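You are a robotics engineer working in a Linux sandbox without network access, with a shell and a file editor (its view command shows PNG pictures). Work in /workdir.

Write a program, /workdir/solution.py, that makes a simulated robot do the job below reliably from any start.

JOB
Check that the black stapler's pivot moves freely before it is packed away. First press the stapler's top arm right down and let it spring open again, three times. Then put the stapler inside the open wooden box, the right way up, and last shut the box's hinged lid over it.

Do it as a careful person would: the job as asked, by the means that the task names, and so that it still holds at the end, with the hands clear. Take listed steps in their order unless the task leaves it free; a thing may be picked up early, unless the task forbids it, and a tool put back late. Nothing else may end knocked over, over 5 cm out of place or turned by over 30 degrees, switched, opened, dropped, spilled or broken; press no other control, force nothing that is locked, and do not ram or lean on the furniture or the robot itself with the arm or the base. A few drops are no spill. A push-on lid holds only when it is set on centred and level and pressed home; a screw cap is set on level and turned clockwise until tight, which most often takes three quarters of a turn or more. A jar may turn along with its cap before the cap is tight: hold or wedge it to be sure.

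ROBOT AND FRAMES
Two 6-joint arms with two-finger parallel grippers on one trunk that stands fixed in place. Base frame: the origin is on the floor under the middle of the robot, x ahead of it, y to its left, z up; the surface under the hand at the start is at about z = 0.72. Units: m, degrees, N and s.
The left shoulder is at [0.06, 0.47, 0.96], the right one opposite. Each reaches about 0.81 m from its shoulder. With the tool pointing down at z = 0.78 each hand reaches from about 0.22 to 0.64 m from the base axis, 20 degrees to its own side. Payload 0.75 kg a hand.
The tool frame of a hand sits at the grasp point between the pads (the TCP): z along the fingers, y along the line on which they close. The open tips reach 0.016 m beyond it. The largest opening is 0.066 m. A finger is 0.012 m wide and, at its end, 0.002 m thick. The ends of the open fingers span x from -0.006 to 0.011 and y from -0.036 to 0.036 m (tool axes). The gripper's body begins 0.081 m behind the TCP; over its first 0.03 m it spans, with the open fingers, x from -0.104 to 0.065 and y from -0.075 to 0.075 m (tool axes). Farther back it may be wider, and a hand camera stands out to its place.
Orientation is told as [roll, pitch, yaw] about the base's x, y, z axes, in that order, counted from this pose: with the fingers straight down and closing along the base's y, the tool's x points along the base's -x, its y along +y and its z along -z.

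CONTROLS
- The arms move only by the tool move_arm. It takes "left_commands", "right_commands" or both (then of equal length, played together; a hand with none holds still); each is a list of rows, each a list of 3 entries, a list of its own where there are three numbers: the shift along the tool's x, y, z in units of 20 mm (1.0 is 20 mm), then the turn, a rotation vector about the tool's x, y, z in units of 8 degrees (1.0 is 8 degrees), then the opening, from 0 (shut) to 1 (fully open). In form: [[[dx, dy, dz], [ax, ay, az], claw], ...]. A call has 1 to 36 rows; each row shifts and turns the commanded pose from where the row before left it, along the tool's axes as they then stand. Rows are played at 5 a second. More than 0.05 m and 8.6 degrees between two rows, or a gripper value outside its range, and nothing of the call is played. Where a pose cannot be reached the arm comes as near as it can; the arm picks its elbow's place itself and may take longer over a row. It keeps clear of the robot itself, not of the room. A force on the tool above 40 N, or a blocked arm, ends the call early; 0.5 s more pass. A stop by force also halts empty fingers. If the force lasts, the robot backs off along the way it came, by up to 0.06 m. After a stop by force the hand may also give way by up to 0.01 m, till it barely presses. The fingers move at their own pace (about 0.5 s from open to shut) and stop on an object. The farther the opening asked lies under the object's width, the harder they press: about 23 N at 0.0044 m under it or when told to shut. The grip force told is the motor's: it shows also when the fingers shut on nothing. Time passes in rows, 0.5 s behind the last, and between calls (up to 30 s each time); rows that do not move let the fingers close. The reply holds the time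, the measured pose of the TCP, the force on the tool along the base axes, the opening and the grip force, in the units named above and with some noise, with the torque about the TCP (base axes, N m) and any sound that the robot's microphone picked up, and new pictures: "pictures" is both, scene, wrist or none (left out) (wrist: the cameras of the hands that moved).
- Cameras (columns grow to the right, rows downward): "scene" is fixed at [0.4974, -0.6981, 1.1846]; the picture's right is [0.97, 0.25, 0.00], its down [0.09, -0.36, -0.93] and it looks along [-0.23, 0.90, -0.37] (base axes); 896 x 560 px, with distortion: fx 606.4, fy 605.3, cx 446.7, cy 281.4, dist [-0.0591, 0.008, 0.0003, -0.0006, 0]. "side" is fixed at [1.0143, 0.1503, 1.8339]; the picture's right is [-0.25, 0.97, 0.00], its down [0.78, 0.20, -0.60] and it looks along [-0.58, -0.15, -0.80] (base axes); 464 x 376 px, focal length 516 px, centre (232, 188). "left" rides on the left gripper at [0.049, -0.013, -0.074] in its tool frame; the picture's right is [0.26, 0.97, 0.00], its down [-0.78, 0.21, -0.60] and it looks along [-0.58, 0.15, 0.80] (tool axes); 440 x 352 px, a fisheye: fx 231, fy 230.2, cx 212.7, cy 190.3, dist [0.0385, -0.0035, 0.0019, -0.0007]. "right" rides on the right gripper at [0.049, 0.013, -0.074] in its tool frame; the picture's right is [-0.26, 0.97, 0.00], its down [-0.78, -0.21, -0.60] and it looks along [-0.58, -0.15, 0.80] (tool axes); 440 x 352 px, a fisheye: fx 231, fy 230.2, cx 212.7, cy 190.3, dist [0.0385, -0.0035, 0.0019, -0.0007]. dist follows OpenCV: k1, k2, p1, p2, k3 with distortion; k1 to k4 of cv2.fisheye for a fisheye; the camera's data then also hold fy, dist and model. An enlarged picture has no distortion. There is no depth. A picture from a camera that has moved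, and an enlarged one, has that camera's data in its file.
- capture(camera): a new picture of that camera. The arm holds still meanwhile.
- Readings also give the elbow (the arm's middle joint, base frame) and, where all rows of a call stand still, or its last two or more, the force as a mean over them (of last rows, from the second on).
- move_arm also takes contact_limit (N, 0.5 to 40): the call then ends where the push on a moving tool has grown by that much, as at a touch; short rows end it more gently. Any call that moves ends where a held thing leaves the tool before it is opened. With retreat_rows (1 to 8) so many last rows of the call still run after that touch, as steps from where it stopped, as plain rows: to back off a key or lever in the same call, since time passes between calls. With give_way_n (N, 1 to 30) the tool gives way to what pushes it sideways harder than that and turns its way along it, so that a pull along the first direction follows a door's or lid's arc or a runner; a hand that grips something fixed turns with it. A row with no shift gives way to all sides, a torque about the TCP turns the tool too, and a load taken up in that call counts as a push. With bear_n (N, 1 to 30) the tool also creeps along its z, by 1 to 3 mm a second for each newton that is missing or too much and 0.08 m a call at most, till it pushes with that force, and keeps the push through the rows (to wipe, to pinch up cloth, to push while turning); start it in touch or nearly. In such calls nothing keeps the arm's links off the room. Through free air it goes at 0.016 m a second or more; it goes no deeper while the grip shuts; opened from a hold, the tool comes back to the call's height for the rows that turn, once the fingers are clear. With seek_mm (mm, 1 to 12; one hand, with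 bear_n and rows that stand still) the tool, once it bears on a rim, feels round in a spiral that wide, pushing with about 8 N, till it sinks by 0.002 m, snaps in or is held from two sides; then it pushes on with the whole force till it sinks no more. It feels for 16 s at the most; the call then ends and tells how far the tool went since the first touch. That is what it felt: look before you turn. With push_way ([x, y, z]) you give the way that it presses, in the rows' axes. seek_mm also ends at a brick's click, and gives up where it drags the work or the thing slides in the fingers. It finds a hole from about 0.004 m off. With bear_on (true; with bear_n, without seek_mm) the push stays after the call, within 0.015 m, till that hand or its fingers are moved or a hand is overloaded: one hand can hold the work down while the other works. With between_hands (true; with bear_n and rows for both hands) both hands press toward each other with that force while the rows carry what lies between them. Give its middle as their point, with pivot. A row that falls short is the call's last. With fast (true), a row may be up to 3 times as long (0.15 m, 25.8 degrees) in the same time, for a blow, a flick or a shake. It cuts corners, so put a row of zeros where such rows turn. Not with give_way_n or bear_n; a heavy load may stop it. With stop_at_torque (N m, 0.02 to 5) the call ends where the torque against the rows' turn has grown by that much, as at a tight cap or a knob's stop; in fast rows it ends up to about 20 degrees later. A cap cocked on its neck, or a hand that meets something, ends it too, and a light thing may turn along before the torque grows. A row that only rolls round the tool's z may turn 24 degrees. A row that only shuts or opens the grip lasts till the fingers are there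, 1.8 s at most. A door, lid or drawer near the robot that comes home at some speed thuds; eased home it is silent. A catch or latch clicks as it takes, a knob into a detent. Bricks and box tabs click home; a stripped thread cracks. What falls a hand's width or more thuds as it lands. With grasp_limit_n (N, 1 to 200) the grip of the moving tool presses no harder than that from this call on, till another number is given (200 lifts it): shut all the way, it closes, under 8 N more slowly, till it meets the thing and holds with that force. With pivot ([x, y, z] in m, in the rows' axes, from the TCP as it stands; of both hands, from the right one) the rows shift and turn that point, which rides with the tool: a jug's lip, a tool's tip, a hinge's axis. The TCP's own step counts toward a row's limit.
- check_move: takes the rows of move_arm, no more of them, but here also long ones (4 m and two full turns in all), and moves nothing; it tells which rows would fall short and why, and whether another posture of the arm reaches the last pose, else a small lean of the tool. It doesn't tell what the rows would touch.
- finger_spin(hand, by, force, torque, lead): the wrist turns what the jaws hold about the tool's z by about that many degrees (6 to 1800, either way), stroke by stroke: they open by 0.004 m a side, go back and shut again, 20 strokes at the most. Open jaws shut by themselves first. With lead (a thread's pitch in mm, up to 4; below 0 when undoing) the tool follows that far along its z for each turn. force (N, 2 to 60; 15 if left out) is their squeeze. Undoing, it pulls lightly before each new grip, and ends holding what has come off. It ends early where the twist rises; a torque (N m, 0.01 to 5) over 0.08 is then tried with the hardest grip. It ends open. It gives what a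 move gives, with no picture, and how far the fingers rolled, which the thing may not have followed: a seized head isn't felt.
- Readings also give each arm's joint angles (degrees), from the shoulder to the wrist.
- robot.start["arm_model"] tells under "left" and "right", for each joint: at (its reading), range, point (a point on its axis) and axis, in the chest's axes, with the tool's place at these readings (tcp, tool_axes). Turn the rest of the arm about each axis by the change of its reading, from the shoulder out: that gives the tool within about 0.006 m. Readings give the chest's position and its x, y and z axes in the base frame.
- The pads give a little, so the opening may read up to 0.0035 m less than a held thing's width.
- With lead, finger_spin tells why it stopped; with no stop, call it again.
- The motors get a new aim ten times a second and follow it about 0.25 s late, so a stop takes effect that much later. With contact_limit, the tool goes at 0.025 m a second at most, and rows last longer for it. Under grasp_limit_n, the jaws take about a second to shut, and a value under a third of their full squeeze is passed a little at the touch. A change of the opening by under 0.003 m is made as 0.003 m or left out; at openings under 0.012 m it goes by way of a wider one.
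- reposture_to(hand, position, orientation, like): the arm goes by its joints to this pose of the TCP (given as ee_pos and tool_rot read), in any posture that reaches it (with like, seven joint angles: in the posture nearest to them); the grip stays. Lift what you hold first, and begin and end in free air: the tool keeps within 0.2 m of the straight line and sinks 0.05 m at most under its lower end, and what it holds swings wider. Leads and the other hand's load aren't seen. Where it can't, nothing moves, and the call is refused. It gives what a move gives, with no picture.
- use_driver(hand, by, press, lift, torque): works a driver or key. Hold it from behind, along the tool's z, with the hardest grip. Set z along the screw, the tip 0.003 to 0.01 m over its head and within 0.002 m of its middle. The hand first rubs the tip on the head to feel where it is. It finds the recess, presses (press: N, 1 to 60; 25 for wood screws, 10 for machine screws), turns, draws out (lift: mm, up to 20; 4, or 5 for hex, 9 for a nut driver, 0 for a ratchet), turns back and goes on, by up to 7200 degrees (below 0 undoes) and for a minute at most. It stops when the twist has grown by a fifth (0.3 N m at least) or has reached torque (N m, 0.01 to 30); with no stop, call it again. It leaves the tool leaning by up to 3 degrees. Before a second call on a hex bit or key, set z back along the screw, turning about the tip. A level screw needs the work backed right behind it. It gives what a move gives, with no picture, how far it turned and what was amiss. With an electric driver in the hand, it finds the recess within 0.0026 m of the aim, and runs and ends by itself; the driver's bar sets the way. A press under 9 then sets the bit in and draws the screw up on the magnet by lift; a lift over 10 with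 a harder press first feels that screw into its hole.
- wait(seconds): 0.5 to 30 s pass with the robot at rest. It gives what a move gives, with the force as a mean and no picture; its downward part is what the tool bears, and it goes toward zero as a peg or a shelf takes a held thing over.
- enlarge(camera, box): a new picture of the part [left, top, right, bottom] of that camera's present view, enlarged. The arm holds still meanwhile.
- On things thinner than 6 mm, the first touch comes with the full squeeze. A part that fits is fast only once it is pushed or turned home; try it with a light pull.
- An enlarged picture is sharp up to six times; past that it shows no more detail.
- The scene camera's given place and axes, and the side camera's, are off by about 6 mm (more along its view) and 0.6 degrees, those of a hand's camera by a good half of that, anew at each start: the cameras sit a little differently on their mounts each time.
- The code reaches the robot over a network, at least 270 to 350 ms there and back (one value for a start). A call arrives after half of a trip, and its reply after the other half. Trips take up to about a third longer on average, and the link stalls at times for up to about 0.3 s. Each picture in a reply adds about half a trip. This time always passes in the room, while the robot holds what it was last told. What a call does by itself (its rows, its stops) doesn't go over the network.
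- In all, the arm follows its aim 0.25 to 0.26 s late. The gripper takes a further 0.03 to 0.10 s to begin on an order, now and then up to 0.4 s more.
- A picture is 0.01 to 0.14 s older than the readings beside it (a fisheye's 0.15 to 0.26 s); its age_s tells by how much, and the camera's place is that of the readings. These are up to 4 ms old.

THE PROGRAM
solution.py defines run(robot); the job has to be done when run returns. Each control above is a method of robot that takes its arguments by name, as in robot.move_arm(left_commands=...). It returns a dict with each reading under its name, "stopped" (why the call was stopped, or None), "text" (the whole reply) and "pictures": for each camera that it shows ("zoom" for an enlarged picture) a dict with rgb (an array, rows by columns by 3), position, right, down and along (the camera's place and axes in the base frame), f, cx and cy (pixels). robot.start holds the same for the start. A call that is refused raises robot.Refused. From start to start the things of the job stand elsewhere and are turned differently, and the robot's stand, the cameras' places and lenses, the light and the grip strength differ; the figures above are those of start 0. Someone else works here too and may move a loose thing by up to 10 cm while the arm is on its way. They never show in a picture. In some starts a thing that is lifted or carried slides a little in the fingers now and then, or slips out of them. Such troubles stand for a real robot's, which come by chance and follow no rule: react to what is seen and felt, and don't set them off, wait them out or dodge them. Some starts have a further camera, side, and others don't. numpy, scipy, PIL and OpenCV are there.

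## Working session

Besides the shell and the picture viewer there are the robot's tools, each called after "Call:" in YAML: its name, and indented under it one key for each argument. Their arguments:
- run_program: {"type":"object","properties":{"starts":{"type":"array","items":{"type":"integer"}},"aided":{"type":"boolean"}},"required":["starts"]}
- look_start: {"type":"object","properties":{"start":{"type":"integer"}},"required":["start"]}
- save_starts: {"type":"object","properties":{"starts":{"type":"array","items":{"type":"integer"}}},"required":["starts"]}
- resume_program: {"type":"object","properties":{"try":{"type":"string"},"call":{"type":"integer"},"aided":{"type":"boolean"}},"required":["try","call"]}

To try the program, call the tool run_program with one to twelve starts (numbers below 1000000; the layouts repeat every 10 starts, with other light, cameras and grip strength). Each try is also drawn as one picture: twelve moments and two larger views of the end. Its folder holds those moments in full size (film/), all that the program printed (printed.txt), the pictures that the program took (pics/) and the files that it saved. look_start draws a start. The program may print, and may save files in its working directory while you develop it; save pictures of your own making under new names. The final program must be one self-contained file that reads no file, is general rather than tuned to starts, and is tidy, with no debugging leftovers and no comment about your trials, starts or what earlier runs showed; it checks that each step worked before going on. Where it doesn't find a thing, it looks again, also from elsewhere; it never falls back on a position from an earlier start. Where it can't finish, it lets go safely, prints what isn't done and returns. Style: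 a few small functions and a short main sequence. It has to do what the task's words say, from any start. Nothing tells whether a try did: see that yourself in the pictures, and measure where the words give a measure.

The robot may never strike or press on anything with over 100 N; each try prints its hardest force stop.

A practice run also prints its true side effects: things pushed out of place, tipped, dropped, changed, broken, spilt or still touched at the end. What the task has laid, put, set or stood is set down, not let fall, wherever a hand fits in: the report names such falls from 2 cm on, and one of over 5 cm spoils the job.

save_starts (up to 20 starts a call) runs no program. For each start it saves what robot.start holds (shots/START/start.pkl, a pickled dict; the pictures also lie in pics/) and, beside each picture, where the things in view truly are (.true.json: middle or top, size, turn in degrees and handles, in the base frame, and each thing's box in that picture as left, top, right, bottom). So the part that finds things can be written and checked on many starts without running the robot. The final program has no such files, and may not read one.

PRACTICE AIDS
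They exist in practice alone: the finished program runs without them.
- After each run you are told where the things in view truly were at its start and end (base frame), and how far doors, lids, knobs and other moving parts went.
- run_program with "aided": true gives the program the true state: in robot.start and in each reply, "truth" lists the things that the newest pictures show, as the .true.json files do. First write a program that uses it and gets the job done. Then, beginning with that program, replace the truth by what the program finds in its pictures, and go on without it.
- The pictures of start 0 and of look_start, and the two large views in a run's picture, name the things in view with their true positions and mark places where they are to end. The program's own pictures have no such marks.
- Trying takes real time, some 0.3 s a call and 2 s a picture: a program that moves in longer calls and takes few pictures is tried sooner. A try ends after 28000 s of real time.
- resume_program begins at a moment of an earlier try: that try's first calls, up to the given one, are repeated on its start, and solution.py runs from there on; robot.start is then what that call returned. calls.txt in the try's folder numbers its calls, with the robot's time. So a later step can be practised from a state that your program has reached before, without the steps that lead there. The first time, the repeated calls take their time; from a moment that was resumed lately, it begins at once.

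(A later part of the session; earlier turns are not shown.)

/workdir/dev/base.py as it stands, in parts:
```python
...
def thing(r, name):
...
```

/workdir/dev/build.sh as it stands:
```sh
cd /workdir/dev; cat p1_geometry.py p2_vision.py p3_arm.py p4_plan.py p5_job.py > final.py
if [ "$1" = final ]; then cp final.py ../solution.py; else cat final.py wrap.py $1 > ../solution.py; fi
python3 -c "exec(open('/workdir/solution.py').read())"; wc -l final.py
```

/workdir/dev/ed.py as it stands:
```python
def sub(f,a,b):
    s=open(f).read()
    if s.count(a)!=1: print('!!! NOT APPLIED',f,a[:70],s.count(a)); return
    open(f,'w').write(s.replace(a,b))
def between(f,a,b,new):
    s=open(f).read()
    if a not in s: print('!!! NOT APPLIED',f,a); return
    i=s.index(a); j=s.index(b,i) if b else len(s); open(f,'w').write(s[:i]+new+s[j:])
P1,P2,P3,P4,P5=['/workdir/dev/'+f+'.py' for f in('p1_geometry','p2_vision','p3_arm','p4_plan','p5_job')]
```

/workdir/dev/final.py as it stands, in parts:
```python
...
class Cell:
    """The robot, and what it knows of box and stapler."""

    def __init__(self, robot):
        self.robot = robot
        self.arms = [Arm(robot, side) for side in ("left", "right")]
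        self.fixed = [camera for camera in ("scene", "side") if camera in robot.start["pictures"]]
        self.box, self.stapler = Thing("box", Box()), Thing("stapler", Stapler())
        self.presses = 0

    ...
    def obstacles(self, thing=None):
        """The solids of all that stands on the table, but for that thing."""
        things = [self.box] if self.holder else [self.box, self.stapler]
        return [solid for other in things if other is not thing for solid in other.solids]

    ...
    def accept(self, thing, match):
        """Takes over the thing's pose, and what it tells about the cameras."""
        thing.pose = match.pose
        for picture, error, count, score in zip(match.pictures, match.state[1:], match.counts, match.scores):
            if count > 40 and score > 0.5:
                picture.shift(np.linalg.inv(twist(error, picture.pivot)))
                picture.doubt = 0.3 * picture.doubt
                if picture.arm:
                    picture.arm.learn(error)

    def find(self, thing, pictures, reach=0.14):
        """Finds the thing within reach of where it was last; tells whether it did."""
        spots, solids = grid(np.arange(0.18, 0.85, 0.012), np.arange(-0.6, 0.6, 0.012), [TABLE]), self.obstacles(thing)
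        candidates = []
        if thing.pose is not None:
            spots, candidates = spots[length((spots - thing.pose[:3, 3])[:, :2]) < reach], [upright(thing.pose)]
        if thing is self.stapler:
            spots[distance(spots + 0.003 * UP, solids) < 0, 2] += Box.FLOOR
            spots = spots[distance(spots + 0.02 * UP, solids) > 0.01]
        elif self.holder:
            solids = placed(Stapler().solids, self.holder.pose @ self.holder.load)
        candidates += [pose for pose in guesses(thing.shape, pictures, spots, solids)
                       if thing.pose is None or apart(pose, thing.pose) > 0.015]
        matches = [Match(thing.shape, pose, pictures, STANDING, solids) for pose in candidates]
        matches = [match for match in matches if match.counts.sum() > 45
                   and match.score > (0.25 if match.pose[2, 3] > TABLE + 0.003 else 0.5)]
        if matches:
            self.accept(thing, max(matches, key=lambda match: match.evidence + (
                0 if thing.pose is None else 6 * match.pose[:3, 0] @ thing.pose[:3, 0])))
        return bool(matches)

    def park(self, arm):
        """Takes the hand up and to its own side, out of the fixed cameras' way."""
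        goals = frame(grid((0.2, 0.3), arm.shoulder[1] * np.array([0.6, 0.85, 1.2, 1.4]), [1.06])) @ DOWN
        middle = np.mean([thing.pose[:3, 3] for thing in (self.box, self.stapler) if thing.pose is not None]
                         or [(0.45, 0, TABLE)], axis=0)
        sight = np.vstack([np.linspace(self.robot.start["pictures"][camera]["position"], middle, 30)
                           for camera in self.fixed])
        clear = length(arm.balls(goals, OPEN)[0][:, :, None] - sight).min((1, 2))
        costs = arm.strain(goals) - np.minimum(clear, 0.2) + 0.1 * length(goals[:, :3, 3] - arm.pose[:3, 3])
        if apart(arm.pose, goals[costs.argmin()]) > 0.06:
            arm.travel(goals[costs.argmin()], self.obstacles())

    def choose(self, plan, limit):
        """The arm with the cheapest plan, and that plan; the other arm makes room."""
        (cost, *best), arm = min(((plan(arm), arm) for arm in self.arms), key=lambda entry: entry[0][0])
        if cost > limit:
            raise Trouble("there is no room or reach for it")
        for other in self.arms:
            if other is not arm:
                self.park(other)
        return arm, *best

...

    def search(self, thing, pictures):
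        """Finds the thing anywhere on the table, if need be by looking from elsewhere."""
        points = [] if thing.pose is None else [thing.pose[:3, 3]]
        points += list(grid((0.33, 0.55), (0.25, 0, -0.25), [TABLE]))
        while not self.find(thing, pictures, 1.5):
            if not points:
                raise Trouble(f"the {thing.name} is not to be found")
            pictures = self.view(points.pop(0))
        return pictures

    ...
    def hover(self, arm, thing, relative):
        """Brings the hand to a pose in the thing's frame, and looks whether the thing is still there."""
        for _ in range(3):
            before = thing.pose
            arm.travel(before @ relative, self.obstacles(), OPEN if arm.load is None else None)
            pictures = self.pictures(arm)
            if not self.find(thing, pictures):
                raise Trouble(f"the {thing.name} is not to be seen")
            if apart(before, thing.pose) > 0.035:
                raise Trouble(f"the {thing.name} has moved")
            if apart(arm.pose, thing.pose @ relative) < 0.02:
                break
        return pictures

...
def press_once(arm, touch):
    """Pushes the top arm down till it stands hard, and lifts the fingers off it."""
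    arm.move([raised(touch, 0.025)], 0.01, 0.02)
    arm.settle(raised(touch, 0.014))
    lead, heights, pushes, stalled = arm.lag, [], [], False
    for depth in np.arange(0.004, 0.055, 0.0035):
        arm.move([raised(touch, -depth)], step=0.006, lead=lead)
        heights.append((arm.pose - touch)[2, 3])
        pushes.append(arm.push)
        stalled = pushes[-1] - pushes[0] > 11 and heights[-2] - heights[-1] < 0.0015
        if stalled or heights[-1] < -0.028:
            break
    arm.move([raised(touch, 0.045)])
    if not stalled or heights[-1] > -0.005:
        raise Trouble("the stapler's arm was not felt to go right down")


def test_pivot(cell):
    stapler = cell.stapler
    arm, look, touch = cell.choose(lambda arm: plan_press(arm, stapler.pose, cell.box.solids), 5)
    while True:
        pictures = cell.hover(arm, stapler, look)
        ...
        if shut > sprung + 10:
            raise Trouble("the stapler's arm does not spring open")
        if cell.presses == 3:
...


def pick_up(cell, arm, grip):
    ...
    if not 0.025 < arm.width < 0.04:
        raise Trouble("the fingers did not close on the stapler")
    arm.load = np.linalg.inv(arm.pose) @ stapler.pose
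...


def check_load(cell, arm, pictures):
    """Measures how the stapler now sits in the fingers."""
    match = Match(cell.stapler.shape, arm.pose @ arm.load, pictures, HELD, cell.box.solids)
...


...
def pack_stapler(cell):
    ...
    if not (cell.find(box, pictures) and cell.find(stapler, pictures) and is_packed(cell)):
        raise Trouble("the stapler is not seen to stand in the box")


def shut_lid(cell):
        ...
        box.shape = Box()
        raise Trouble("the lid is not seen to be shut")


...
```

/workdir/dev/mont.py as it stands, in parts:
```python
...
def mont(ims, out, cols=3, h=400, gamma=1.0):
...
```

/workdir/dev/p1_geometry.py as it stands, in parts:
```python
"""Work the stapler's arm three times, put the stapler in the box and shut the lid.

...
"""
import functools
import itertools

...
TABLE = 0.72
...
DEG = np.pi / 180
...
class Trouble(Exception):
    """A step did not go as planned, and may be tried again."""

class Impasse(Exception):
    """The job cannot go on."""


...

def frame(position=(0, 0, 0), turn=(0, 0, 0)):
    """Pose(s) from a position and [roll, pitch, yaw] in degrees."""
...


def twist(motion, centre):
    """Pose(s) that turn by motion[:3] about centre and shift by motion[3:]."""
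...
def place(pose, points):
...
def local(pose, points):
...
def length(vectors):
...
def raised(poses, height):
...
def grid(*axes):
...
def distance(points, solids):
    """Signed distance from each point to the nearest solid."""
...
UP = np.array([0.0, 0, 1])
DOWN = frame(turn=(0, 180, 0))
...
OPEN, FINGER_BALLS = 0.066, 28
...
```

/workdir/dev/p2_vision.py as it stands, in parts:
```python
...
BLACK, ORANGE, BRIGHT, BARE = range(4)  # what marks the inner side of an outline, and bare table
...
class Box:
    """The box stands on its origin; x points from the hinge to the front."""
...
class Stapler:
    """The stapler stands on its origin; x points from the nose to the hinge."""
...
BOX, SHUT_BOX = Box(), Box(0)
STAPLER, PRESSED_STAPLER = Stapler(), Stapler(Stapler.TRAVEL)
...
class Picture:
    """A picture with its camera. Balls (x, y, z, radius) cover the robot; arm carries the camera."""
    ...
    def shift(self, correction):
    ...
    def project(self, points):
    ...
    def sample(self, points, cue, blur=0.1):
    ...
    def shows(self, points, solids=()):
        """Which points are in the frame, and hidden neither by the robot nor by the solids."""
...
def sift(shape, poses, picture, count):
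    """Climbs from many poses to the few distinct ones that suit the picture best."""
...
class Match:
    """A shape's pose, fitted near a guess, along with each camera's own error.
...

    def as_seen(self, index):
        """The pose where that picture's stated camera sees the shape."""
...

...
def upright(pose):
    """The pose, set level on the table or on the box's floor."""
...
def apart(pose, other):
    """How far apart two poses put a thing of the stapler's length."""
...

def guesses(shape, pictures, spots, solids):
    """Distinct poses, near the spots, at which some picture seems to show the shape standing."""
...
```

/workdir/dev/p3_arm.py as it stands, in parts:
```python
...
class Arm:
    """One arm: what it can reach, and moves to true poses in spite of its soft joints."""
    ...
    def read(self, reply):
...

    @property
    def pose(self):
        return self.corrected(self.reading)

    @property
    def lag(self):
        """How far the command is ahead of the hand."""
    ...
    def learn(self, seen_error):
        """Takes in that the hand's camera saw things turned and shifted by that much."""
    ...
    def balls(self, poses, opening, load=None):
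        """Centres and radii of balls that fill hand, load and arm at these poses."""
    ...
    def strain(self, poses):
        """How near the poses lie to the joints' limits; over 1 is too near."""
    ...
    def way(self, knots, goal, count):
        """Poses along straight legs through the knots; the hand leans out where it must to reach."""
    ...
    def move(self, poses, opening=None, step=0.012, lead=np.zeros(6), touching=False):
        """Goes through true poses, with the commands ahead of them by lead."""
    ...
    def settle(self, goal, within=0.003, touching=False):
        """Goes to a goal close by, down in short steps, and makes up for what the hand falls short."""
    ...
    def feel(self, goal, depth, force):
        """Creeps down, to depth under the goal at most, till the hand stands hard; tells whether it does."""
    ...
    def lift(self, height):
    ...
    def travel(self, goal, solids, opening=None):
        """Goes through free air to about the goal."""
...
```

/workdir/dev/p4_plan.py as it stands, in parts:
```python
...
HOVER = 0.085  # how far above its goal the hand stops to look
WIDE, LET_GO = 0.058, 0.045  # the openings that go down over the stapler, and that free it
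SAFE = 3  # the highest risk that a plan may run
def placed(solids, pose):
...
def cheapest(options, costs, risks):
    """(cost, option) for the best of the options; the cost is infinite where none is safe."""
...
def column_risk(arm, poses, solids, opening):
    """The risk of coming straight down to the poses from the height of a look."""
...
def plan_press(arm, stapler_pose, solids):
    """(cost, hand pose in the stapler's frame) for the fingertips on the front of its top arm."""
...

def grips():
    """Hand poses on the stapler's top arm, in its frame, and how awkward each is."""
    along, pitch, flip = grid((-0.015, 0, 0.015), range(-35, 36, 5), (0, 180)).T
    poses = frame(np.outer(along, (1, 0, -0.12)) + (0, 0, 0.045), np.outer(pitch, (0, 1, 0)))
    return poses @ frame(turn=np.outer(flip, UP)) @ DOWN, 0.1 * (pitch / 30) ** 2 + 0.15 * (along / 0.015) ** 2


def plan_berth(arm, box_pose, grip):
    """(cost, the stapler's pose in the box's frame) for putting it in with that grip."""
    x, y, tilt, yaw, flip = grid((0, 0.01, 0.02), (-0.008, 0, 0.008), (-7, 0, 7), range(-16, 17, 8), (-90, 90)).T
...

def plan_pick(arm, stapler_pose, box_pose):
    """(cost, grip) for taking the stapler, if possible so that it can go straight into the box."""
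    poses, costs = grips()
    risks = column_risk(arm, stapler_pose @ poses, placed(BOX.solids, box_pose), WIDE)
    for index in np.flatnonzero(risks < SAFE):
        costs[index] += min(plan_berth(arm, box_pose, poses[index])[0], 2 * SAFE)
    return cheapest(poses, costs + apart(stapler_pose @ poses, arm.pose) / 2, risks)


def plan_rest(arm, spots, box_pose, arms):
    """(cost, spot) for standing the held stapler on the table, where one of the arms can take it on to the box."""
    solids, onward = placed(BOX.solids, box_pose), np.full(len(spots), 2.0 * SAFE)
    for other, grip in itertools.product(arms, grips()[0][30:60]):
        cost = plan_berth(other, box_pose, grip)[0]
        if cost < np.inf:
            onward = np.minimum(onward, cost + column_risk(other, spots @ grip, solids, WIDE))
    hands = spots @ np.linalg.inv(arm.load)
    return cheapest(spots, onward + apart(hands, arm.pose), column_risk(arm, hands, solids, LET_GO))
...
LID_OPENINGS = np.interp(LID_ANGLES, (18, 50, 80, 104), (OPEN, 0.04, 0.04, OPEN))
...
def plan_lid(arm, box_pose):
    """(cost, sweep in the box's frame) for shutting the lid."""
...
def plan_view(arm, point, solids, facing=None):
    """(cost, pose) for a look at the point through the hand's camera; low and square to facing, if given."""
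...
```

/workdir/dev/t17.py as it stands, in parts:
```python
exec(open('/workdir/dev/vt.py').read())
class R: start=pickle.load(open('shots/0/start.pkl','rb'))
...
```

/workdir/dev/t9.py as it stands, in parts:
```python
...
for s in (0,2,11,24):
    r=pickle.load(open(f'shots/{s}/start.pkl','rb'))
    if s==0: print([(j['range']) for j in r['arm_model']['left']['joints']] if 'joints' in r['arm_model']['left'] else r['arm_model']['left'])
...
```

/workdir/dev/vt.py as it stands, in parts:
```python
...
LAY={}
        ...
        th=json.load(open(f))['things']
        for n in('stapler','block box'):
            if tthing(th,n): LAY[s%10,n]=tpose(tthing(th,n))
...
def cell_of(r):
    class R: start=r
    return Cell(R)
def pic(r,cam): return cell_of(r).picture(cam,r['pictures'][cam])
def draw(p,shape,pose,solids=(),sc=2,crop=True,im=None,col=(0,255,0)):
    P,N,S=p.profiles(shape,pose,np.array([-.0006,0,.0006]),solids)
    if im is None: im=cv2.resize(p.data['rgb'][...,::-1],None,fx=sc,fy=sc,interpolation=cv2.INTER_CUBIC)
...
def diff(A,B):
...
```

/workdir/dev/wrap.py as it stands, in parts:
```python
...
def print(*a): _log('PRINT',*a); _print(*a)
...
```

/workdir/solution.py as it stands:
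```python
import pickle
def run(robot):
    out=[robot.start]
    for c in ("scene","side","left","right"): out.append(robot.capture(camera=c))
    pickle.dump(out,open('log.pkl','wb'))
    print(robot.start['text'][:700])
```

```bash
cd /workdir; export OMP_NUM_THREADS=1 OPENBLAS_NUM_THREADS=1; python3 - <<'E'
exec(open('dev/ed.py').read())
sub(P1,'''class Impasse(Exception):''','''class Shifted(Trouble):
    """A thing was found elsewhere than expected."""


class Impasse(Exception):''')
sub(P1,"import functools\n","import contextlib\nimport functools\n")
between(P4,"def grips():","def plan_berth",'''def grips():
    """Hand poses on the stapler's top arm, in its frame, and how awkward each is."""
    along, lean, pitch, flip = grid((-0.015, 0, 0.015), (-20, 0, 20), range(-35, 36, 5), (0, 180)).T
    poses = frame(np.outer(along, (1, 0, -0.12)) + (0, 0, 0.045), np.column_stack([lean, pitch, 0 * lean]))
    costs = 0.1 * (pitch / 30) ** 2 + 0.15 * (along / 0.015) ** 2 + 0.15 * np.abs(lean)
    return poses @ frame(turn=np.outer(flip, UP)) @ DOWN, costs


''')
between(P4,"def plan_pick(","    hands = spots @",'''def plan_pick(arm, stapler_pose, box_pose):
    """(cost, grip) for taking the stapler, if possible so that it can go straight into the box."""
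    poses, costs = grips()
    risks = column_risk(arm, stapler_pose @ poses, placed(BOX.solids, box_pose), WIDE)
    best = np.argsort(costs + risks)[:60]
    onward = [min(plan_berth(arm, box_pose, poses[index])[0], SAFE) if risks[index] < SAFE else 0 for index in best]
    return cheapest(poses[best], costs[best] + onward + apart(stapler_pose @ poses[best], arm.pose) / 2, risks[best])


def plan_rest(arm, spots, box_pose, arms):
    """(cost, spot) for standing the held stapler on the table, where one of the arms can take it on to the box."""
    solids, onward, (poses, costs) = placed(BOX.solids, box_pose), np.full(len(spots), 2.0 * SAFE), grips()
    for other, grip in itertools.product(arms, poses[costs < 0.14]):
        cost = plan_berth(other, box_pose, grip)[0]
        if cost < np.inf:
            onward = np.minimum(onward, cost + column_risk(other, spots @ grip, solids, WIDE))
''')
E
cat > dev/p5_job.py <<'E'


# ---------------------------------------------------------------- the work cell

STANDING = np.array([1e-4, 1e-4, 4 * DEG, 0.012, 0.012, 1e-4])  # doubt about a standing thing's pose
HELD = np.repeat((6 * DEG, 0.007), 3)
HALF_TURN = frame(turn=(0, 0, 180))


class Thing:
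    def __init__(self, name, shape):
        self.name, self.shape, self.pose = name, shape, None

    @property
    def solids(self):
        return [] if self.pose is None else placed(self.shape.solids, self.pose)


class Cell:
    """The robot, and what it knows of box and stapler."""

    def __init__(self, robot):
        self.robot = robot
        self.arms = [Arm(robot, side) for side in ("left", "right")]
        self.fixed = [camera for camera in ("scene", "side") if camera in robot.start["pictures"]]
        self.box, self.stapler = Thing("box", BOX), Thing("stapler", STAPLER)
        self.surveyed, self.presses, self.set_down = False, 0, True

    @property
    def holder(self):
        return next((arm for arm in self.arms if arm.load is not None), None)

    def obstacles(self, thing=None):
        """The solids of all that stands on the table, but for that thing."""
        things = [self.box] if self.holder else [self.box, self.stapler]
        return [solid for other in things if other is not thing for solid in other.solids]

    def picture(self, camera):
        carrier, cover = None, []
        for arm in self.arms:
            centres, radii = arm.balls(arm.pose, arm.width)
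            if camera == arm.side:
                carrier = arm
                cover.append(np.column_stack([centres, radii + 0.004])[:FINGER_BALLS])
            else:
                cover.append(np.column_stack([centres, radii + 0.012]))
        return Picture(self.robot.capture(camera=camera)["pictures"][camera], np.vstack(cover), carrier)

    def pictures(self, *arms):
        return [self.picture(camera) for camera in self.fixed + [arm.side for arm in arms]]

    def accept(self, thing, match):
        """Takes over the thing's pose, and what it tells about the cameras."""
        thing.shape, thing.pose = match.shape, match.pose
        for picture, error, count, score in zip(match.pictures, match.state[1:], match.counts, match.scores):
            if count > 40 and score > 0.5:
                picture.shift(np.linalg.inv(twist(error, picture.pivot)))
                picture.doubt = 0.3 * picture.doubt
                if picture.arm:
                    picture.arm.learn(error)

    def find(self, thing, pictures, reach=0.14, shapes=None):
        """Finds the thing, in one of the shapes, within reach of where it was last; tells whether it did."""
        spots, solids = grid(np.arange(0.18, 0.85, 0.012), np.arange(-0.6, 0.6, 0.012), [TABLE]), self.obstacles(thing)
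        last = [] if thing.pose is None else [upright(thing.pose)]
        if last:
            spots = spots[length((spots - thing.pose[:3, 3])[:, :2]) < reach]
        if thing is self.stapler:
            spots[distance(spots + 0.003 * UP, solids) < 0, 2] += Box.FLOOR
            spots = spots[distance(spots + 0.02 * UP, solids) > 0.01]
        elif self.holder:
            solids = placed(STAPLER.solids, self.holder.pose @ self.holder.load)
        matches = [Match(shape, pose, pictures, STANDING, solids) for shape in shapes or [thing.shape]
                   for pose in guesses(shape, pictures, spots, solids, last)]
        matches = [match for match in matches if match.convincing]
        if matches:
            self.accept(thing, max(matches, key=lambda match: match.evidence + sum(
                6 * match.pose[:3, 0] @ pose[:3, 0] for pose in last)))
        return bool(matches)

    def free_spots(self, pictures):
        """Poses in which the stapler would stand on bare table."""
        points = grid(np.arange(0.1, 0.75, 0.012), np.arange(-0.55, 0.55, 0.012), [TABLE])
        bare = np.any([picture.shows(points, self.obstacles()) & (picture.sample(points, BARE) < 0.6)
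                       for picture in pictures], axis=0) & (distance(points, self.obstacles()) > 0.01)
        spots = frame(grid(np.arange(0.25, 0.6, 0.04), np.arange(-0.4, 0.4, 0.04), [TABLE])[:, None],
                      grid([0], [0], range(0, 360, 20))).reshape(-1, 4, 4)
        return spots[[distance(points[~bare], placed(STAPLER.solids, spot)).min() > 0.03 for spot in spots]]

    def park(self, arm):
        """Takes the hand up and to its own side, out of the fixed cameras' way."""
        goals = frame(grid((0.2, 0.3), arm.shoulder[1] * np.array([0.6, 0.85, 1.2, 1.4]), [1.06])) @ DOWN
        middle = np.mean([thing.pose[:3, 3] for thing in (self.box, self.stapler) if thing.pose is not None]
                         or [(0.45, 0, TABLE)], axis=0)
        sight = np.vstack([np.linspace(self.robot.start["pictures"][camera]["position"], middle, 30)
                           for camera in self.fixed])
        clear = length(arm.balls(goals, OPEN)[0][:, :, None] - sight).min((1, 2))
        costs = arm.strain(goals) - np.minimum(clear, 0.2) + 0.1 * length(goals[:, :3, 3] - arm.pose[:3, 3])
        if apart(arm.pose, goals[costs.argmin()]) > 0.06:
            arm.travel(goals[costs.argmin()], self.obstacles())

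    def choose(self, plan, arms=None):
        """The arm with the cheapest plan, and that plan; the other arm makes room."""
        (cost, best), arm = min(((plan(arm), arm) for arm in arms or self.arms), key=lambda entry: entry[0][0])
        if cost == np.inf:
            raise Trouble("there is no room or reach for it")
        for other in self.arms:
            if other is not arm:
                self.park(other)
        return arm, best

    def view(self, point, facing=None):
        """Pictures from all cameras, after a free hand has gone to look at the point."""
        arm, pose = self.choose(lambda arm: plan_view(arm, point + 0.05 * UP, self.box.solids, facing),
                                [arm for arm in self.arms if arm.load is None])
        arm.travel(pose, self.obstacles(), OPEN)
        return self.pictures(arm)

    def search(self, thing, pictures, shapes=None):
        """Finds the thing anywhere on the table, if need be by looking from elsewhere."""
        points = [] if thing.pose is None else [thing.pose[:3, 3]]
        points += list(grid((0.33, 0.55), (0.25, 0, -0.25), [TABLE]))
        while not self.find(thing, pictures, 1.5, shapes):
            if not points:
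                raise Impasse(f"the {thing.name} is not to be found")
            with contextlib.suppress(Trouble):
                pictures = self.view(points.pop(0))
        return pictures

    def find_nose(self, pictures):
        """Makes sure which end of the stapler is its nose."""
        for second_look in (False, True):
            pose = self.stapler.pose
            ends = [Match(STAPLER, pose @ turn, pictures, STANDING, self.box.solids) for turn in (np.eye(4), HALF_TURN)]
            self.accept(self.stapler, max(ends, key=lambda match: match.evidence))
            if second_look or abs(ends[0].evidence - ends[1].evidence) > 20:
                return
            pictures = self.view(pose[:3, 3], pose[:3, 0])

    def survey(self):
        """Takes the hands out of the way, and finds box and stapler anew."""
        self.withdraw()
        pictures = self.search(self.box, self.pictures(), (BOX, SHUT_BOX))
        if self.box.shape is BOX and not self.holder:
            self.find_nose(self.search(self.stapler, pictures))
        self.surveyed = True

    def confirm(self, arm, thing):
        """Looks whether the thing is where it was thought to be; gives the pictures."""
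        before, pictures = thing.pose, self.pictures(arm)
        if not self.find(thing, pictures):
            raise Trouble(f"the {thing.name} is not to be seen")
        if apart(before, thing.pose) > 0.02:
            raise Shifted(f"the {thing.name} is not where it was")
        return pictures

    def hover(self, arm, thing, relative):
        """Brings the hand to a pose in the thing's frame, and looks."""
        arm.travel(thing.pose @ relative, self.obstacles(), OPEN if arm.load is None else None)
        return self.confirm(arm, thing)

    def close_in(self, arm, relative, height):
        """Brings the hand to that height over a pose in the stapler's frame, looking on the way and at the end."""
        if apart(arm.pose, raised(self.stapler.pose @ relative, HOVER)) > 0.02:
            self.hover(arm, self.stapler, raised(relative, HOVER))
        arm.settle(raised(self.stapler.pose @ relative, height))
        self.confirm(arm, self.stapler)

    def withdraw(self):
        """Lifts the hands off whatever they were at, and parks them."""
        for arm in self.arms:
            if arm.pose[2, 3] < 0.85:
                if arm.load is None:
                    arm.grip(max(arm.opening, LET_GO))
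                arm.lift(0.87 - arm.pose[2, 3])
            self.park(arm)


# ---------------------------------------------------------------- the job

def press_once(arm, touch):
    """Pushes the top arm down till it stands hard, and lifts the fingers off it."""
    arm.grip(0.01)
    arm.settle(raised(touch, 0.008))
    went_down = arm.feel(touch, 0.03, 11) and (arm.pose - touch)[2, 3] < -0.005
    arm.lift(0.04)
    if not went_down:
        raise Trouble("the stapler's arm was not felt to go right down")


def test_pivot(cell):
    stapler, box = cell.stapler, cell.box
    while cell.presses < 3:
        arm, touch = cell.choose(lambda arm: plan_press(arm, stapler.pose, box.solids))
        cell.close_in(arm, touch, 0.016)
        press_once(arm, stapler.pose @ touch)
        pictures = cell.hover(arm, stapler, raised(touch, HOVER))
        sprung, stuck = (Match(shape, stapler.pose, pictures, STANDING, box.solids).evidence
                         for shape in (STAPLER, PRESSED_STAPLER))
        if stuck > sprung + 10:
            raise Impasse("the stapler's arm does not spring open")
        cell.presses += 1


def check_load(cell, arm, pictures):
    """Measures how the stapler now sits in the fingers."""
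    match = Match(STAPLER, arm.pose @ arm.load, pictures, HELD, cell.box.solids)
    if match.score > 0.4:
        cell.accept(cell.stapler, match)
        arm.load = np.linalg.inv(arm.pose) @ match.pose


def pick_up(cell):
    stapler = cell.stapler
    arm, grip = cell.choose(lambda arm: plan_pick(arm, stapler.pose, cell.box.pose))
    cell.close_in(arm, grip, 0.045)
    arm.grip(WIDE)
    arm.settle(stapler.pose @ grip)
    arm.grip(0)
    if not 0.025 < arm.width < 0.042:
        raise Trouble("the fingers did not close on the stapler")
    arm.load, cell.set_down = np.linalg.inv(arm.pose) @ stapler.pose, False
    arm.load = frame((0, -place(arm.load, grip[None, :3, 3])[0, 1], 0)) @ arm.load
    arm.lift(HOVER)
    check_load(cell, arm, cell.pictures(arm))


def put_down(cell, arm, target):
    """Lowers the held stapler till it is felt to stand at the target, and lets go."""
    goal = target @ np.linalg.inv(arm.load)
    arm.settle(raised(goal, HOVER - 0.01), 0.004)
    arm.settle(raised(goal, 0.016))
    if not arm.feel(goal, 0.025, 6):
        raise Trouble("the stapler was not felt to stand")
    arm.load, cell.stapler.pose, cell.set_down = None, target, True
    arm.grip(LET_GO)
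    arm.lift(HOVER)
    arm.grip(OPEN)


def put_on_table(cell):
    arm = cell.holder
    spots = cell.free_spots(cell.pictures(arm))
    if not len(spots):
        raise Trouble("no free place on the table is to be seen")
    _, spot = cell.choose(lambda arm: plan_rest(arm, spots, cell.box.pose, cell.arms), [arm])
    arm.travel(raised(spot @ np.linalg.inv(arm.load), HOVER), cell.obstacles())
    check_load(cell, arm, cell.pictures(arm))
    put_down(cell, arm, spot)


def put_in_box(cell):
    def plan(arm):
        return plan_berth(arm, cell.box.pose, np.linalg.inv(arm.load))

    if plan(cell.holder)[0] == np.inf:
        return put_on_table(cell)
    arm, berth = cell.choose(plan, [cell.holder])
    check_load(cell, arm, cell.hover(arm, cell.box, raised(berth @ np.linalg.inv(arm.load), HOVER)))
    put_down(cell, arm, cell.box.pose @ cell.choose(plan, [arm])[1])
    pictures = cell.pictures(arm)
    if not (cell.find(cell.box, pictures) and cell.find(cell.stapler, pictures)):
        raise Trouble("the stapler is not seen to stand in the box")


def is_packed(cell):
    corners = local(cell.box.pose, place(cell.stapler.pose, Stapler.BALLS[:, :3]))
    return cell.set_down and np.all(np.abs(corners[:, :2]) < Box.INNER)


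def pack_stapler(cell):
    for _ in range(3):
        if is_packed(cell):
            return
        if not cell.holder:
            pick_up(cell)
        put_in_box(cell)
    if not is_packed(cell):
        raise Impasse("the stapler cannot be brought into the box")


def shut_lid(cell):
    box = cell.box
    if box.shape is SHUT_BOX:
        return
    arm, sweep = cell.choose(lambda arm: plan_lid(arm, box.pose))
    cell.hover(arm, box, sweep[0])
    sweep = box.pose @ sweep
    arm.settle(sweep[0], 0.005)
    arm.move(sweep[1:-3], [OPEN, *LID_OPENINGS[:-2]], 0.007)
    arm.settle(sweep[-3], touching=True)
    arm.move(sweep[-2:], step=0.004, lead=arm.lag, touching=True)
    arm.lift(0.06)
    cell.park(arm)
    if not cell.find(box, cell.pictures(), shapes=(BOX, SHUT_BOX)) or box.shape is BOX:
        raise Trouble("the lid is not seen to be shut")


def attempt(cell, step):
    """Does a step, looking round and trying again after trouble; tells whether it got done."""
    for _ in range(8):
        try:
            if not cell.surveyed:
                cell.survey()
            if cell.box.shape is SHUT_BOX and step is not shut_lid:
                raise Impasse("the lid is shut too early")
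            step(cell)
            return True
        except (Trouble, Impasse, cell.robot.Refused) as trouble:
            print(f"{step.__name__}: {trouble}")
            cell.surveyed = isinstance(trouble, Shifted)
            if isinstance(trouble, Impasse):
                break
    return False


def let_go(cell):
    """Sets down what is held, and takes the hands away."""
    for step in [put_on_table] * bool(cell.holder) + [Cell.withdraw]:
        with contextlib.suppress(Trouble, cell.robot.Refused):
            step(cell)


def run(robot):
    cell = Cell(robot)
    steps = {test_pivot: "press the stapler three times", pack_stapler: "put it in the box", shut_lid: "shut the lid"}
    for index, step in enumerate(steps):
        if not attempt(cell, step):
            let_go(cell)
            print("Not done:", "; ".join(list(steps.values())[index:]))
            return
E
python3 - <<'E'
exec(open('dev/ed.py').read())
between(P2,"def guesses(",None,'''def guesses(shape, pictures, spots, solids, known):
    """The known poses, and others near the spots at which some picture seems to show the shape standing."""
    found = list(known)
    for picture in pictures:
        seen = spots[picture.shows(spots + 0.05 * UP, solids)]
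        if len(seen):
            poses = frame(seen[:, None], grid([0], [0], range(0, 360, 12))).reshape(-1, 4, 4)
            for pose in map(upright, sift(shape, poses, picture, 3)):
                if all(apart(pose, other) > 0.017 for other in found):
                    found.append(pose)
    return found
''')
sub(P2,'''    def as_seen(self, index):''','''    @property
    def convincing(self):
        in_shade = self.pose[2, 3] > TABLE + Box.FLOOR / 2  # on the box's floor, outlines are faint
        return self.counts.sum() > 45 and self.score > (0.25 if in_shade else 0.5)

    def as_seen(self, index):''')
sub('dev/vt.py',"""    class R: start=r
    return Cell(R)
def pic(r,cam): return cell_of(r).picture(cam,r['pictures'][cam])""","""    class R:
        start=r
        def capture(camera): return r
    return Cell(R)
def pic(r,cam): return cell_of(r).picture(cam)""")
E
sh dev/build.sh; cat > dev/t18.py <<'E'
exec(open('/workdir/dev/vt.py').read())
import copy
_M=Match.__init__; ML=[]
def mi(s,*a,**k): _M(s,*a,**k); ML.append(s)
Match.__init__=mi
ims=[]
for s in range(int(sys.argv[1]),int(sys.argv[2])):
    r=pickle.load(open(f'shots/{s}/start.pkl','rb')); c=cell_of(r); c.fixed=sys.argv[3].split(','); P=c.pictures(); ML.clear(); t0=time.time()
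    ok=c.find(c.box,P,1.5,(BOX,SHUT_BOX)); ev=[round(max(m.evidence for m in ML if m.shape is x)) for x in (BOX,SHUT_BOX)]; t1=time.time()
    ok2=c.find(c.stapler,P,1.5); t2=time.time(); sp=c.free_spots(P)
    print(s,ok,ev,diff(c.box.pose,LAY[s%10,'block box'])[[0,1,5]],ok2,diff(c.stapler.pose,LAY[s%10,'stapler'])[[0,1,5]],len(sp),f'{t1-t0:.0f} {t2-t1:.0f} {time.time()-t2:.0f}',[a.pose[2,3].round(2) for a in c.arms].__repr__().replace('np.float64',''),flush=True)
    if len(ims)<6:
        p=P[0]; im=p.data['rgb'][...,::-1].copy()
        if len(sp):
            u,v=p.project(place(sp,grid((-.075,.075),(-.019,.019),[0])).reshape(-1,3))
            for a,b in zip(u,v): cv2.circle(im,(int(a),int(b)),1,(255,0,0),-1)
        ims.append(im[200:])
mont(ims,f'm{sys.argv[4]}.png',3,260)
E
(python3 dev/t18.py 10 24 scene 1 > o1.txt & python3 dev/t18.py 24 34 scene,side 2 > o2.txt; wait); cat o1.txt o2.txt
```

```text
1075 final.py
10 True [142, 80] [ 0.5 -6.2  0.2] True [-7.3  7.9  0.4] 82 7 3 1 [(1.1), (1.01)]
11 True [87, 29] [1.9 2.5 0.8] True [-4.9  5.5  0.1] 114 5 3 1 [(1.1), (1.0)]
12 True [59, 23] [-1.1  7.2 -0.1] True [3.5 9.  0.9] 238 3 1 1 [(1.0), (1.1)]
13 True [97, 54] [5.3 5.7 0. ] True [-1.3 -2.  -1.3] 342 5 3 1 [(1.08), (1.0)]
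14 True [103, 42] [-1.7 -4.5 -0. ] True [ 1.5 -4.1  0.1] 192 5 3 1 [(1.12), (1.0)]
15 True [74, 27] [-3.8  7.2  0.5] True [ 0.4  3.  -0.6] 40 4 2 1 [(1.05), (1.0)]
16 True [93, 74] [ 3.6 23.8 -0.1] True [-9.9 19.8 -1.2] 72 5 3 2 [(1.01), (1.0)]
17 True [133, 98] [-8.4  4.1  0.1] True [-8.4  6.  -0.5] 38 4 2 1 [(1.01), (1.07)]
18 True [109, 62] [13.3  3.9 -1. ] True [ 9.4 10.9 -0.1] 108 6 2 1 [(1.1), (1.01)]
19 True [101, 73] [11.4  4.5  0.5] True [ -3.5 -13.6  -0.3] 136 5 2 1 [(1.09), (1.03)]
20 True [152, 80] [11.7  5.7  1.5] True [  5.3 -10.9   2.3] 62 6 2 1 [(1.05), (1.08)]
21 True [90, 41] [-1.8  1.6  0.6] True [-2.8  6.6  0.5] 110 5 2 1 [(1.09), (1.0)]
22 True [98, 58] [7.3 2.3 0.1] True [  7.3   1.1 179.9] 4 5 2 1 [(1.01), (1.14)]
23 True [104, 55] [11.2  9.4  0.7] True [ -6.5 -12.5  -1. ] 284 5 2 1 [(1.04), (1.0)]
24 True [216, 88] [ 1.3  3.7 -0.2] True [-2.2  2.8 -0.1] 332 10 4 1 [(1.13), (1.05)]
25 True [211, 85] [-6.4 -2.9  0.5] True [ -7.  -12.2   1.4] 156 12 6 1 [(1.04), (1.02)]
26 True [221, 159] [ 6.5 -0.3  0.5] True [ 9.9  0.1 -0.3] 206 11 4 1 [(1.04), (1.01)]
27 True [136, 63] [-8.3  7.3  0.9] True [-6.5  8.   0.2] 100 9 4 1 [(1.01), (1.06)]
28 True [176, 87] [-0.3  2.3 -0. ] True [1.  6.2 0.9] 226 9 4 1 [(1.09), (1.06)]
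29 True [201, 88] [ 1.2 -0.9  0.3] True [-2.6 -2.7  0.3] 98 8 3 1 [(1.04), (1.0)]
30 True [230, 140] [-1.2  0.6  0.6] True [1.2 4.1 0.7] 108 11 4 1 [(1.12), (1.0)]
31 True [191, 94] [ 3.1 -1.8  0.5] True [-4.2  7.6 -0.4] 288 10 4 1 [(1.03), (1.0)]
32 True [127, 99] [-8.4  1.2  0.7] True [-4.5  2.1  0.5] 692 9 4 1 [(1.04), (1.08)]
33 True [229, 149] [ 3.9 -4.7  0.5] True [-7.9  1.6  0.2] 684 10 4 1 [(1.07), (1.07)]
```

View /workdir/m2.png

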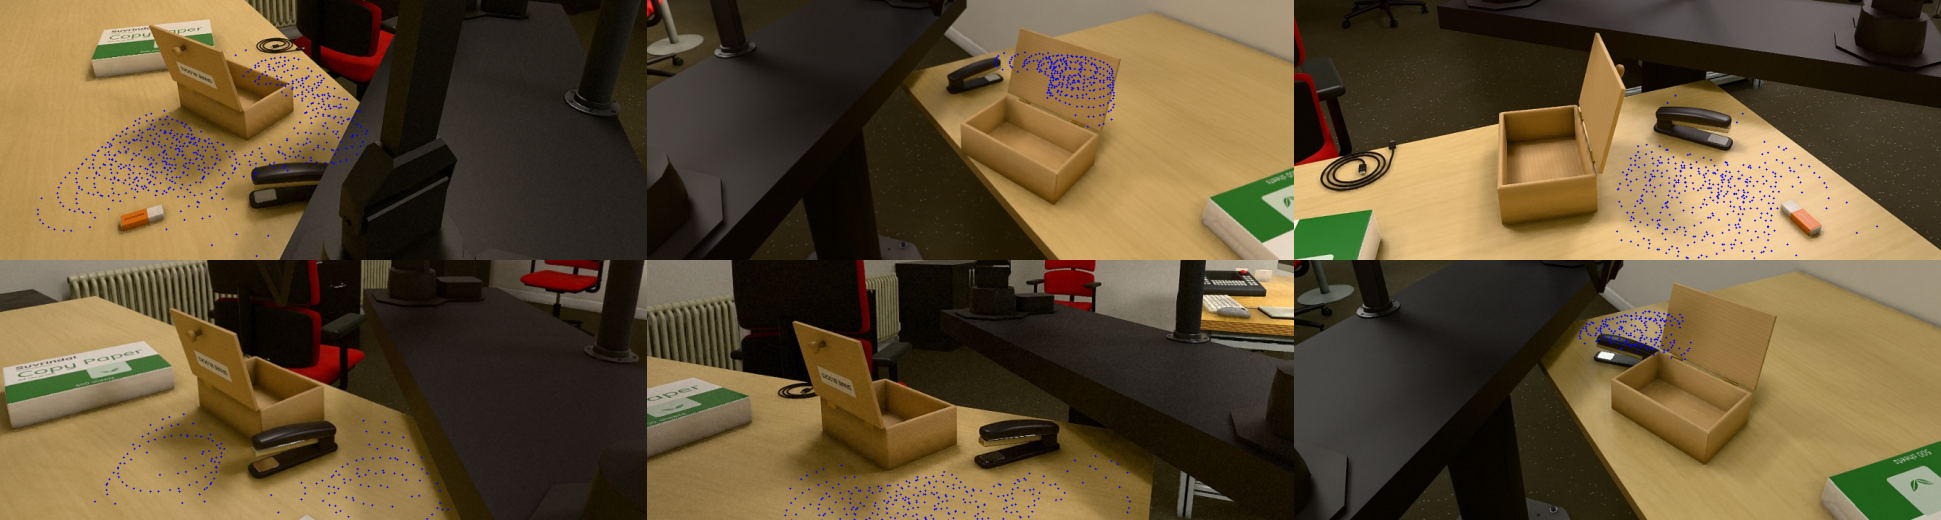

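```bash
cd /workdir; python3 - <<'E'
exec(open('dev/ed.py').read())
sub(P5,"self.name, self.shape, self.pose = name, shape, None","self.name, self.pose = name, None\n        self.shape, self.shapes = shape, [shape]  # as last seen, and as it may now be")
sub(P5,'''reach=0.14, shapes=None):
        """Finds the thing, in one of the shapes, within reach''','''reach=0.14):
        """Finds the thing within reach''')
sub(P5,"for shape in shapes or [thing.shape]","for shape in thing.shapes")
sub(P5,"def search(self, thing, pictures, shapes=None)","def search(self, thing, pictures)")
sub(P5,"pictures, 1.5, shapes)","pictures, 1.5)")
sub(P5,"self.pictures(), (BOX, SHUT_BOX))","self.pictures())")
sub(P5,"""    arm.settle(sweep[0], 0.005)
""","""    arm.settle(sweep[0], 0.005)
    box.shapes = [BOX, SHUT_BOX]
""")
sub(P5,"cell.pictures(), shapes=(BOX, SHUT_BOX)) or","cell.pictures()) or")
sub(P5,"""            if cell.box.shape is SHUT_BOX and step is not shut_lid:
                raise Impasse("the lid is shut too early")
""","")
E
sh dev/build.sh
```

```text
1075 final.py
```

Call:
run_program:
  starts: [2,8,16,17,18,19,20,21]
  aided: true

```text
start 2: the program ran to its end; ended at 353 s after 189 calls; force stops 0; side effects: none; picture: runs/012_start2/film.png
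truly, at the start (base frame, m): stapler arm middle [0.274, -0.085, 0.761], turned to -0.0 degrees (shut 0.0, open 9.0); stapler middle [0.275, -0.085, 0.736], turned -166.0 degrees; block box top [0.291, -0.251, 0.726], turned 178.0 degrees; block box lid middle [0.383, -0.254, 0.858], turned to 104.0 degrees (shut 0.0, open 104.0); block box middle [0.291, -0.251, 0.754], turned 178.0 degrees; USB cable connector middle [0.166, -0.58, 0.723], turned 0.0 degrees; USB cable middle [0.16, -0.59, 0.722]; ream of paper middle [0.47, -0.68, 0.746], turned 170.0 degrees
truly, at the end (base frame, m): stapler arm middle [0.291, -0.24, 0.767], turned to -0.0 degrees (shut 0.0, open 9.0); stapler middle [0.291, -0.238, 0.742], turned -102.0 degrees; block box lid middle [0.296, -0.251, 0.792], turned to -0.0 degrees (shut 0.0, open 104.0); block box middle [0.298, -0.251, 0.754], turned 176.0 degrees
truly, parts that move: stapler arm turns from 0 (shut) to 9 (open) degrees: -0 at the start, -0 to 9 on the way, -0 at the end; block box lid turns from 0 (shut) to 104 (open) degrees: 104 at the start, -0 to 104 on the way, -0 at the end
pack_stapler: the stapler slipped out of the fingers
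pack_stapler: the stapler is not where it was

start 8: the simulator could not run this start; take another

start 16: the simulator could not run this start; take another

start 17: the program ran to its end; ended at 277 s after 161 calls; force stops 0; side effects: none; picture: runs/012_start17/film.png
truly, at the start (base frame, m): stapler arm middle [0.367, 0.123, 0.761], turned to -0.0 degrees (shut 0.0, open 9.0); stapler middle [0.368, 0.124, 0.736], turned -148.0 degrees; block box top [0.438, -0.034, 0.726], turned -139.0 degrees; block box lid middle [0.507, 0.027, 0.858], turned to 104.0 degrees (shut 0.0, open 104.0); eraser middle [0.363, 0.293, 0.726], turned -135.0 degrees; block box middle [0.438, -0.034, 0.754], turned -139.0 degrees; USB cable connector middle [0.452, -0.301, 0.723], turned -135.0 degrees; USB cable connector middle [0.528, -0.293, 0.723], turned 45.0 degrees; USB cable middle [0.53, -0.304, 0.722]
truly, at the end (base frame, m): stapler arm middle [0.435, -0.036, 0.767], turned to -0.0 degrees (shut 0.0, open 9.0); stapler middle [0.437, -0.037, 0.742], turned 147.0 degrees; block box top [0.438, -0.034, 0.726], turned -139.0 degrees; block box lid middle [0.437, -0.035, 0.792], turned to -0.0 degrees (shut 0.0, open 104.0); eraser middle [0.363, 0.293, 0.726], turned -135.0 degrees; USB cable connector middle [0.452, -0.301, 0.723], turned -135.0 degrees; USB cable connector middle [0.528, -0.293, 0.723], turned 45.0 degrees; USB cable middle [0.53, -0.304, 0.722]; block box middle [0.438, -0.034, 0.754], turned -139.0 degrees
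truly, parts that move: stapler arm turns from 0 (shut) to 9 (open) degrees: -0 at the start, -0 to 9 on the way, -0 at the end; block box lid turns from 0 (shut) to 104 (open) degrees: 104 at the start, -0 to 104 on the way, -0 at the end

start 18: the simulator could not run this start; take another

start 19: the simulator could not run this start; take another

start 20: the program ran to its end; ended at 390 s after 194 calls; force stops 0; side effects: none; picture: runs/012_start20/film.png
truly, at the start (base frame, m): stapler arm middle [0.323, 0.076, 0.761], turned to -0.0 degrees (shut 0.0, open 9.0); stapler middle [0.322, 0.076, 0.736], turned 26.0 degrees; block box top [0.52, -0.011, 0.726], turned -67.0 degrees; block box lid middle [0.485, 0.073, 0.858], turned to 104.0 degrees (shut 0.0, open 104.0); eraser middle [0.432, 0.291, 0.726], turned -135.0 degrees; block box middle [0.52, -0.011, 0.754], turned -67.0 degrees
truly, at the end (base frame, m): stapler arm middle [0.529, -0.018, 0.767], turned to -0.0 degrees (shut 0.0, open 9.0); stapler middle [0.528, -0.019, 0.742], turned 38.0 degrees; block box lid middle [0.521, -0.013, 0.792], turned to -0.0 degrees (shut 0.0, open 104.0); eraser middle [0.432, 0.291, 0.726], turned -135.0 degrees
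truly, parts that move: stapler arm turns from 0 (shut) to 9 (open) degrees: -0 at the start, -0 to 9 on the way, -0 at the end; block box lid turns from 0 (shut) to 104 (open) degrees: 104 at the start, -0 to 104 on the way, -0 at the end
test_pivot: the stapler's arm was not felt to go right down

start 21: the program did not end by itself; ended at 134 s after 91 calls; force stops 0; side effects: none; picture: runs/012_start21/film.png
truly, at the start (base frame, m): stapler arm middle [0.288, 0.262, 0.761], turned to -0.0 degrees (shut 0.0, open 9.0); stapler middle [0.286, 0.261, 0.736], turned 29.0 degrees; block box top [0.489, 0.098, 0.726], turned 178.0 degrees; block box lid middle [0.581, 0.095, 0.858], turned to 104.0 degrees (shut 0.0, open 104.0); block box middle [0.489, 0.098, 0.754], turned 178.0 degrees; USB cable connector middle [0.452, -0.301, 0.723], turned -135.0 degrees; eraser middle [0.352, 0.426, 0.726], turned -135.0 degrees; USB cable connector middle [0.528, -0.293, 0.723], turned 45.0 degrees; USB cable middle [0.53, -0.304, 0.722]
truly, at the end (base frame, m): stapler arm middle [0.288, 0.261, 0.761], turned to -0.0 degrees (shut 0.0, open 9.0); stapler middle [0.287, 0.261, 0.736], turned 29.0 degrees; block box top [0.489, 0.098, 0.726], turned 178.0 degrees; block box lid middle [0.581, 0.095, 0.858], turned to 104.0 degrees (shut 0.0, open 104.0); eraser middle [0.352, 0.426, 0.726], turned -135.0 degrees; block box middle [0.489, 0.098, 0.754], turned 178.0 degrees; USB cable connector middle [0.452, -0.301, 0.723], turned -135.0 degrees; USB cable connector middle [0.528, -0.293, 0.723], turned 45.0 degrees; USB cable middle [0.53, -0.304, 0.722]
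truly, parts that move: stapler arm turns from 0 (shut) to 9 (open) degrees: -0 at the start, -0 to 9 on the way, -0 at the end; block box lid turns from 0 (shut) to 104 (open) degrees: 104 at the start, 104 to 104 on the way, 104 at the end
```

```bash
cd /workdir; free -m; ls runs/012*; tail -3 runs/012_start21/printed.txt runs/012_start21/calls.txt; cat /sys/fs/cgroup/memory.events /sys/fs/cgroup/memory.peak /sys/fs/cgroup/memory.max 2>/dev/null; dmesg 2>/dev/null | tail -5; df -h /workdir /tmp | cat; du -sh runs
```

```text
               total        used        free      shared  buff/cache   available
Mem:            3984         356        3451          13         399        3628
Swap:              0           0           0
runs/012_start16:
pics
printed.txt
solution.py

runs/012_start17:
calls.txt
film
film.png
log.pkl
log.txt
pics
printed.txt
solution.py

runs/012_start18:
pics
printed.txt
solution.py

runs/012_start19:
pics
printed.txt
solution.py

runs/012_start2:
calls.txt
film
film.png
log.pkl
log.txt
pics
printed.txt
solution.py

runs/012_start20:
calls.txt
film
film.png
log.pkl
log.txt
pics
printed.txt
solution.py

runs/012_start21:
calls.txt
film
film.png
pics
printed.txt
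solution.py

runs/012_start8:
pics
printed.txt
solution.py
Filesystem      Size  Used Avail Use% Mounted on
/dev/vda        252G  3.1G   79G   4% /
/dev/vda        252G  3.1G   79G   4% /
1.5G	runstail: option used in invalid context -- 3
```

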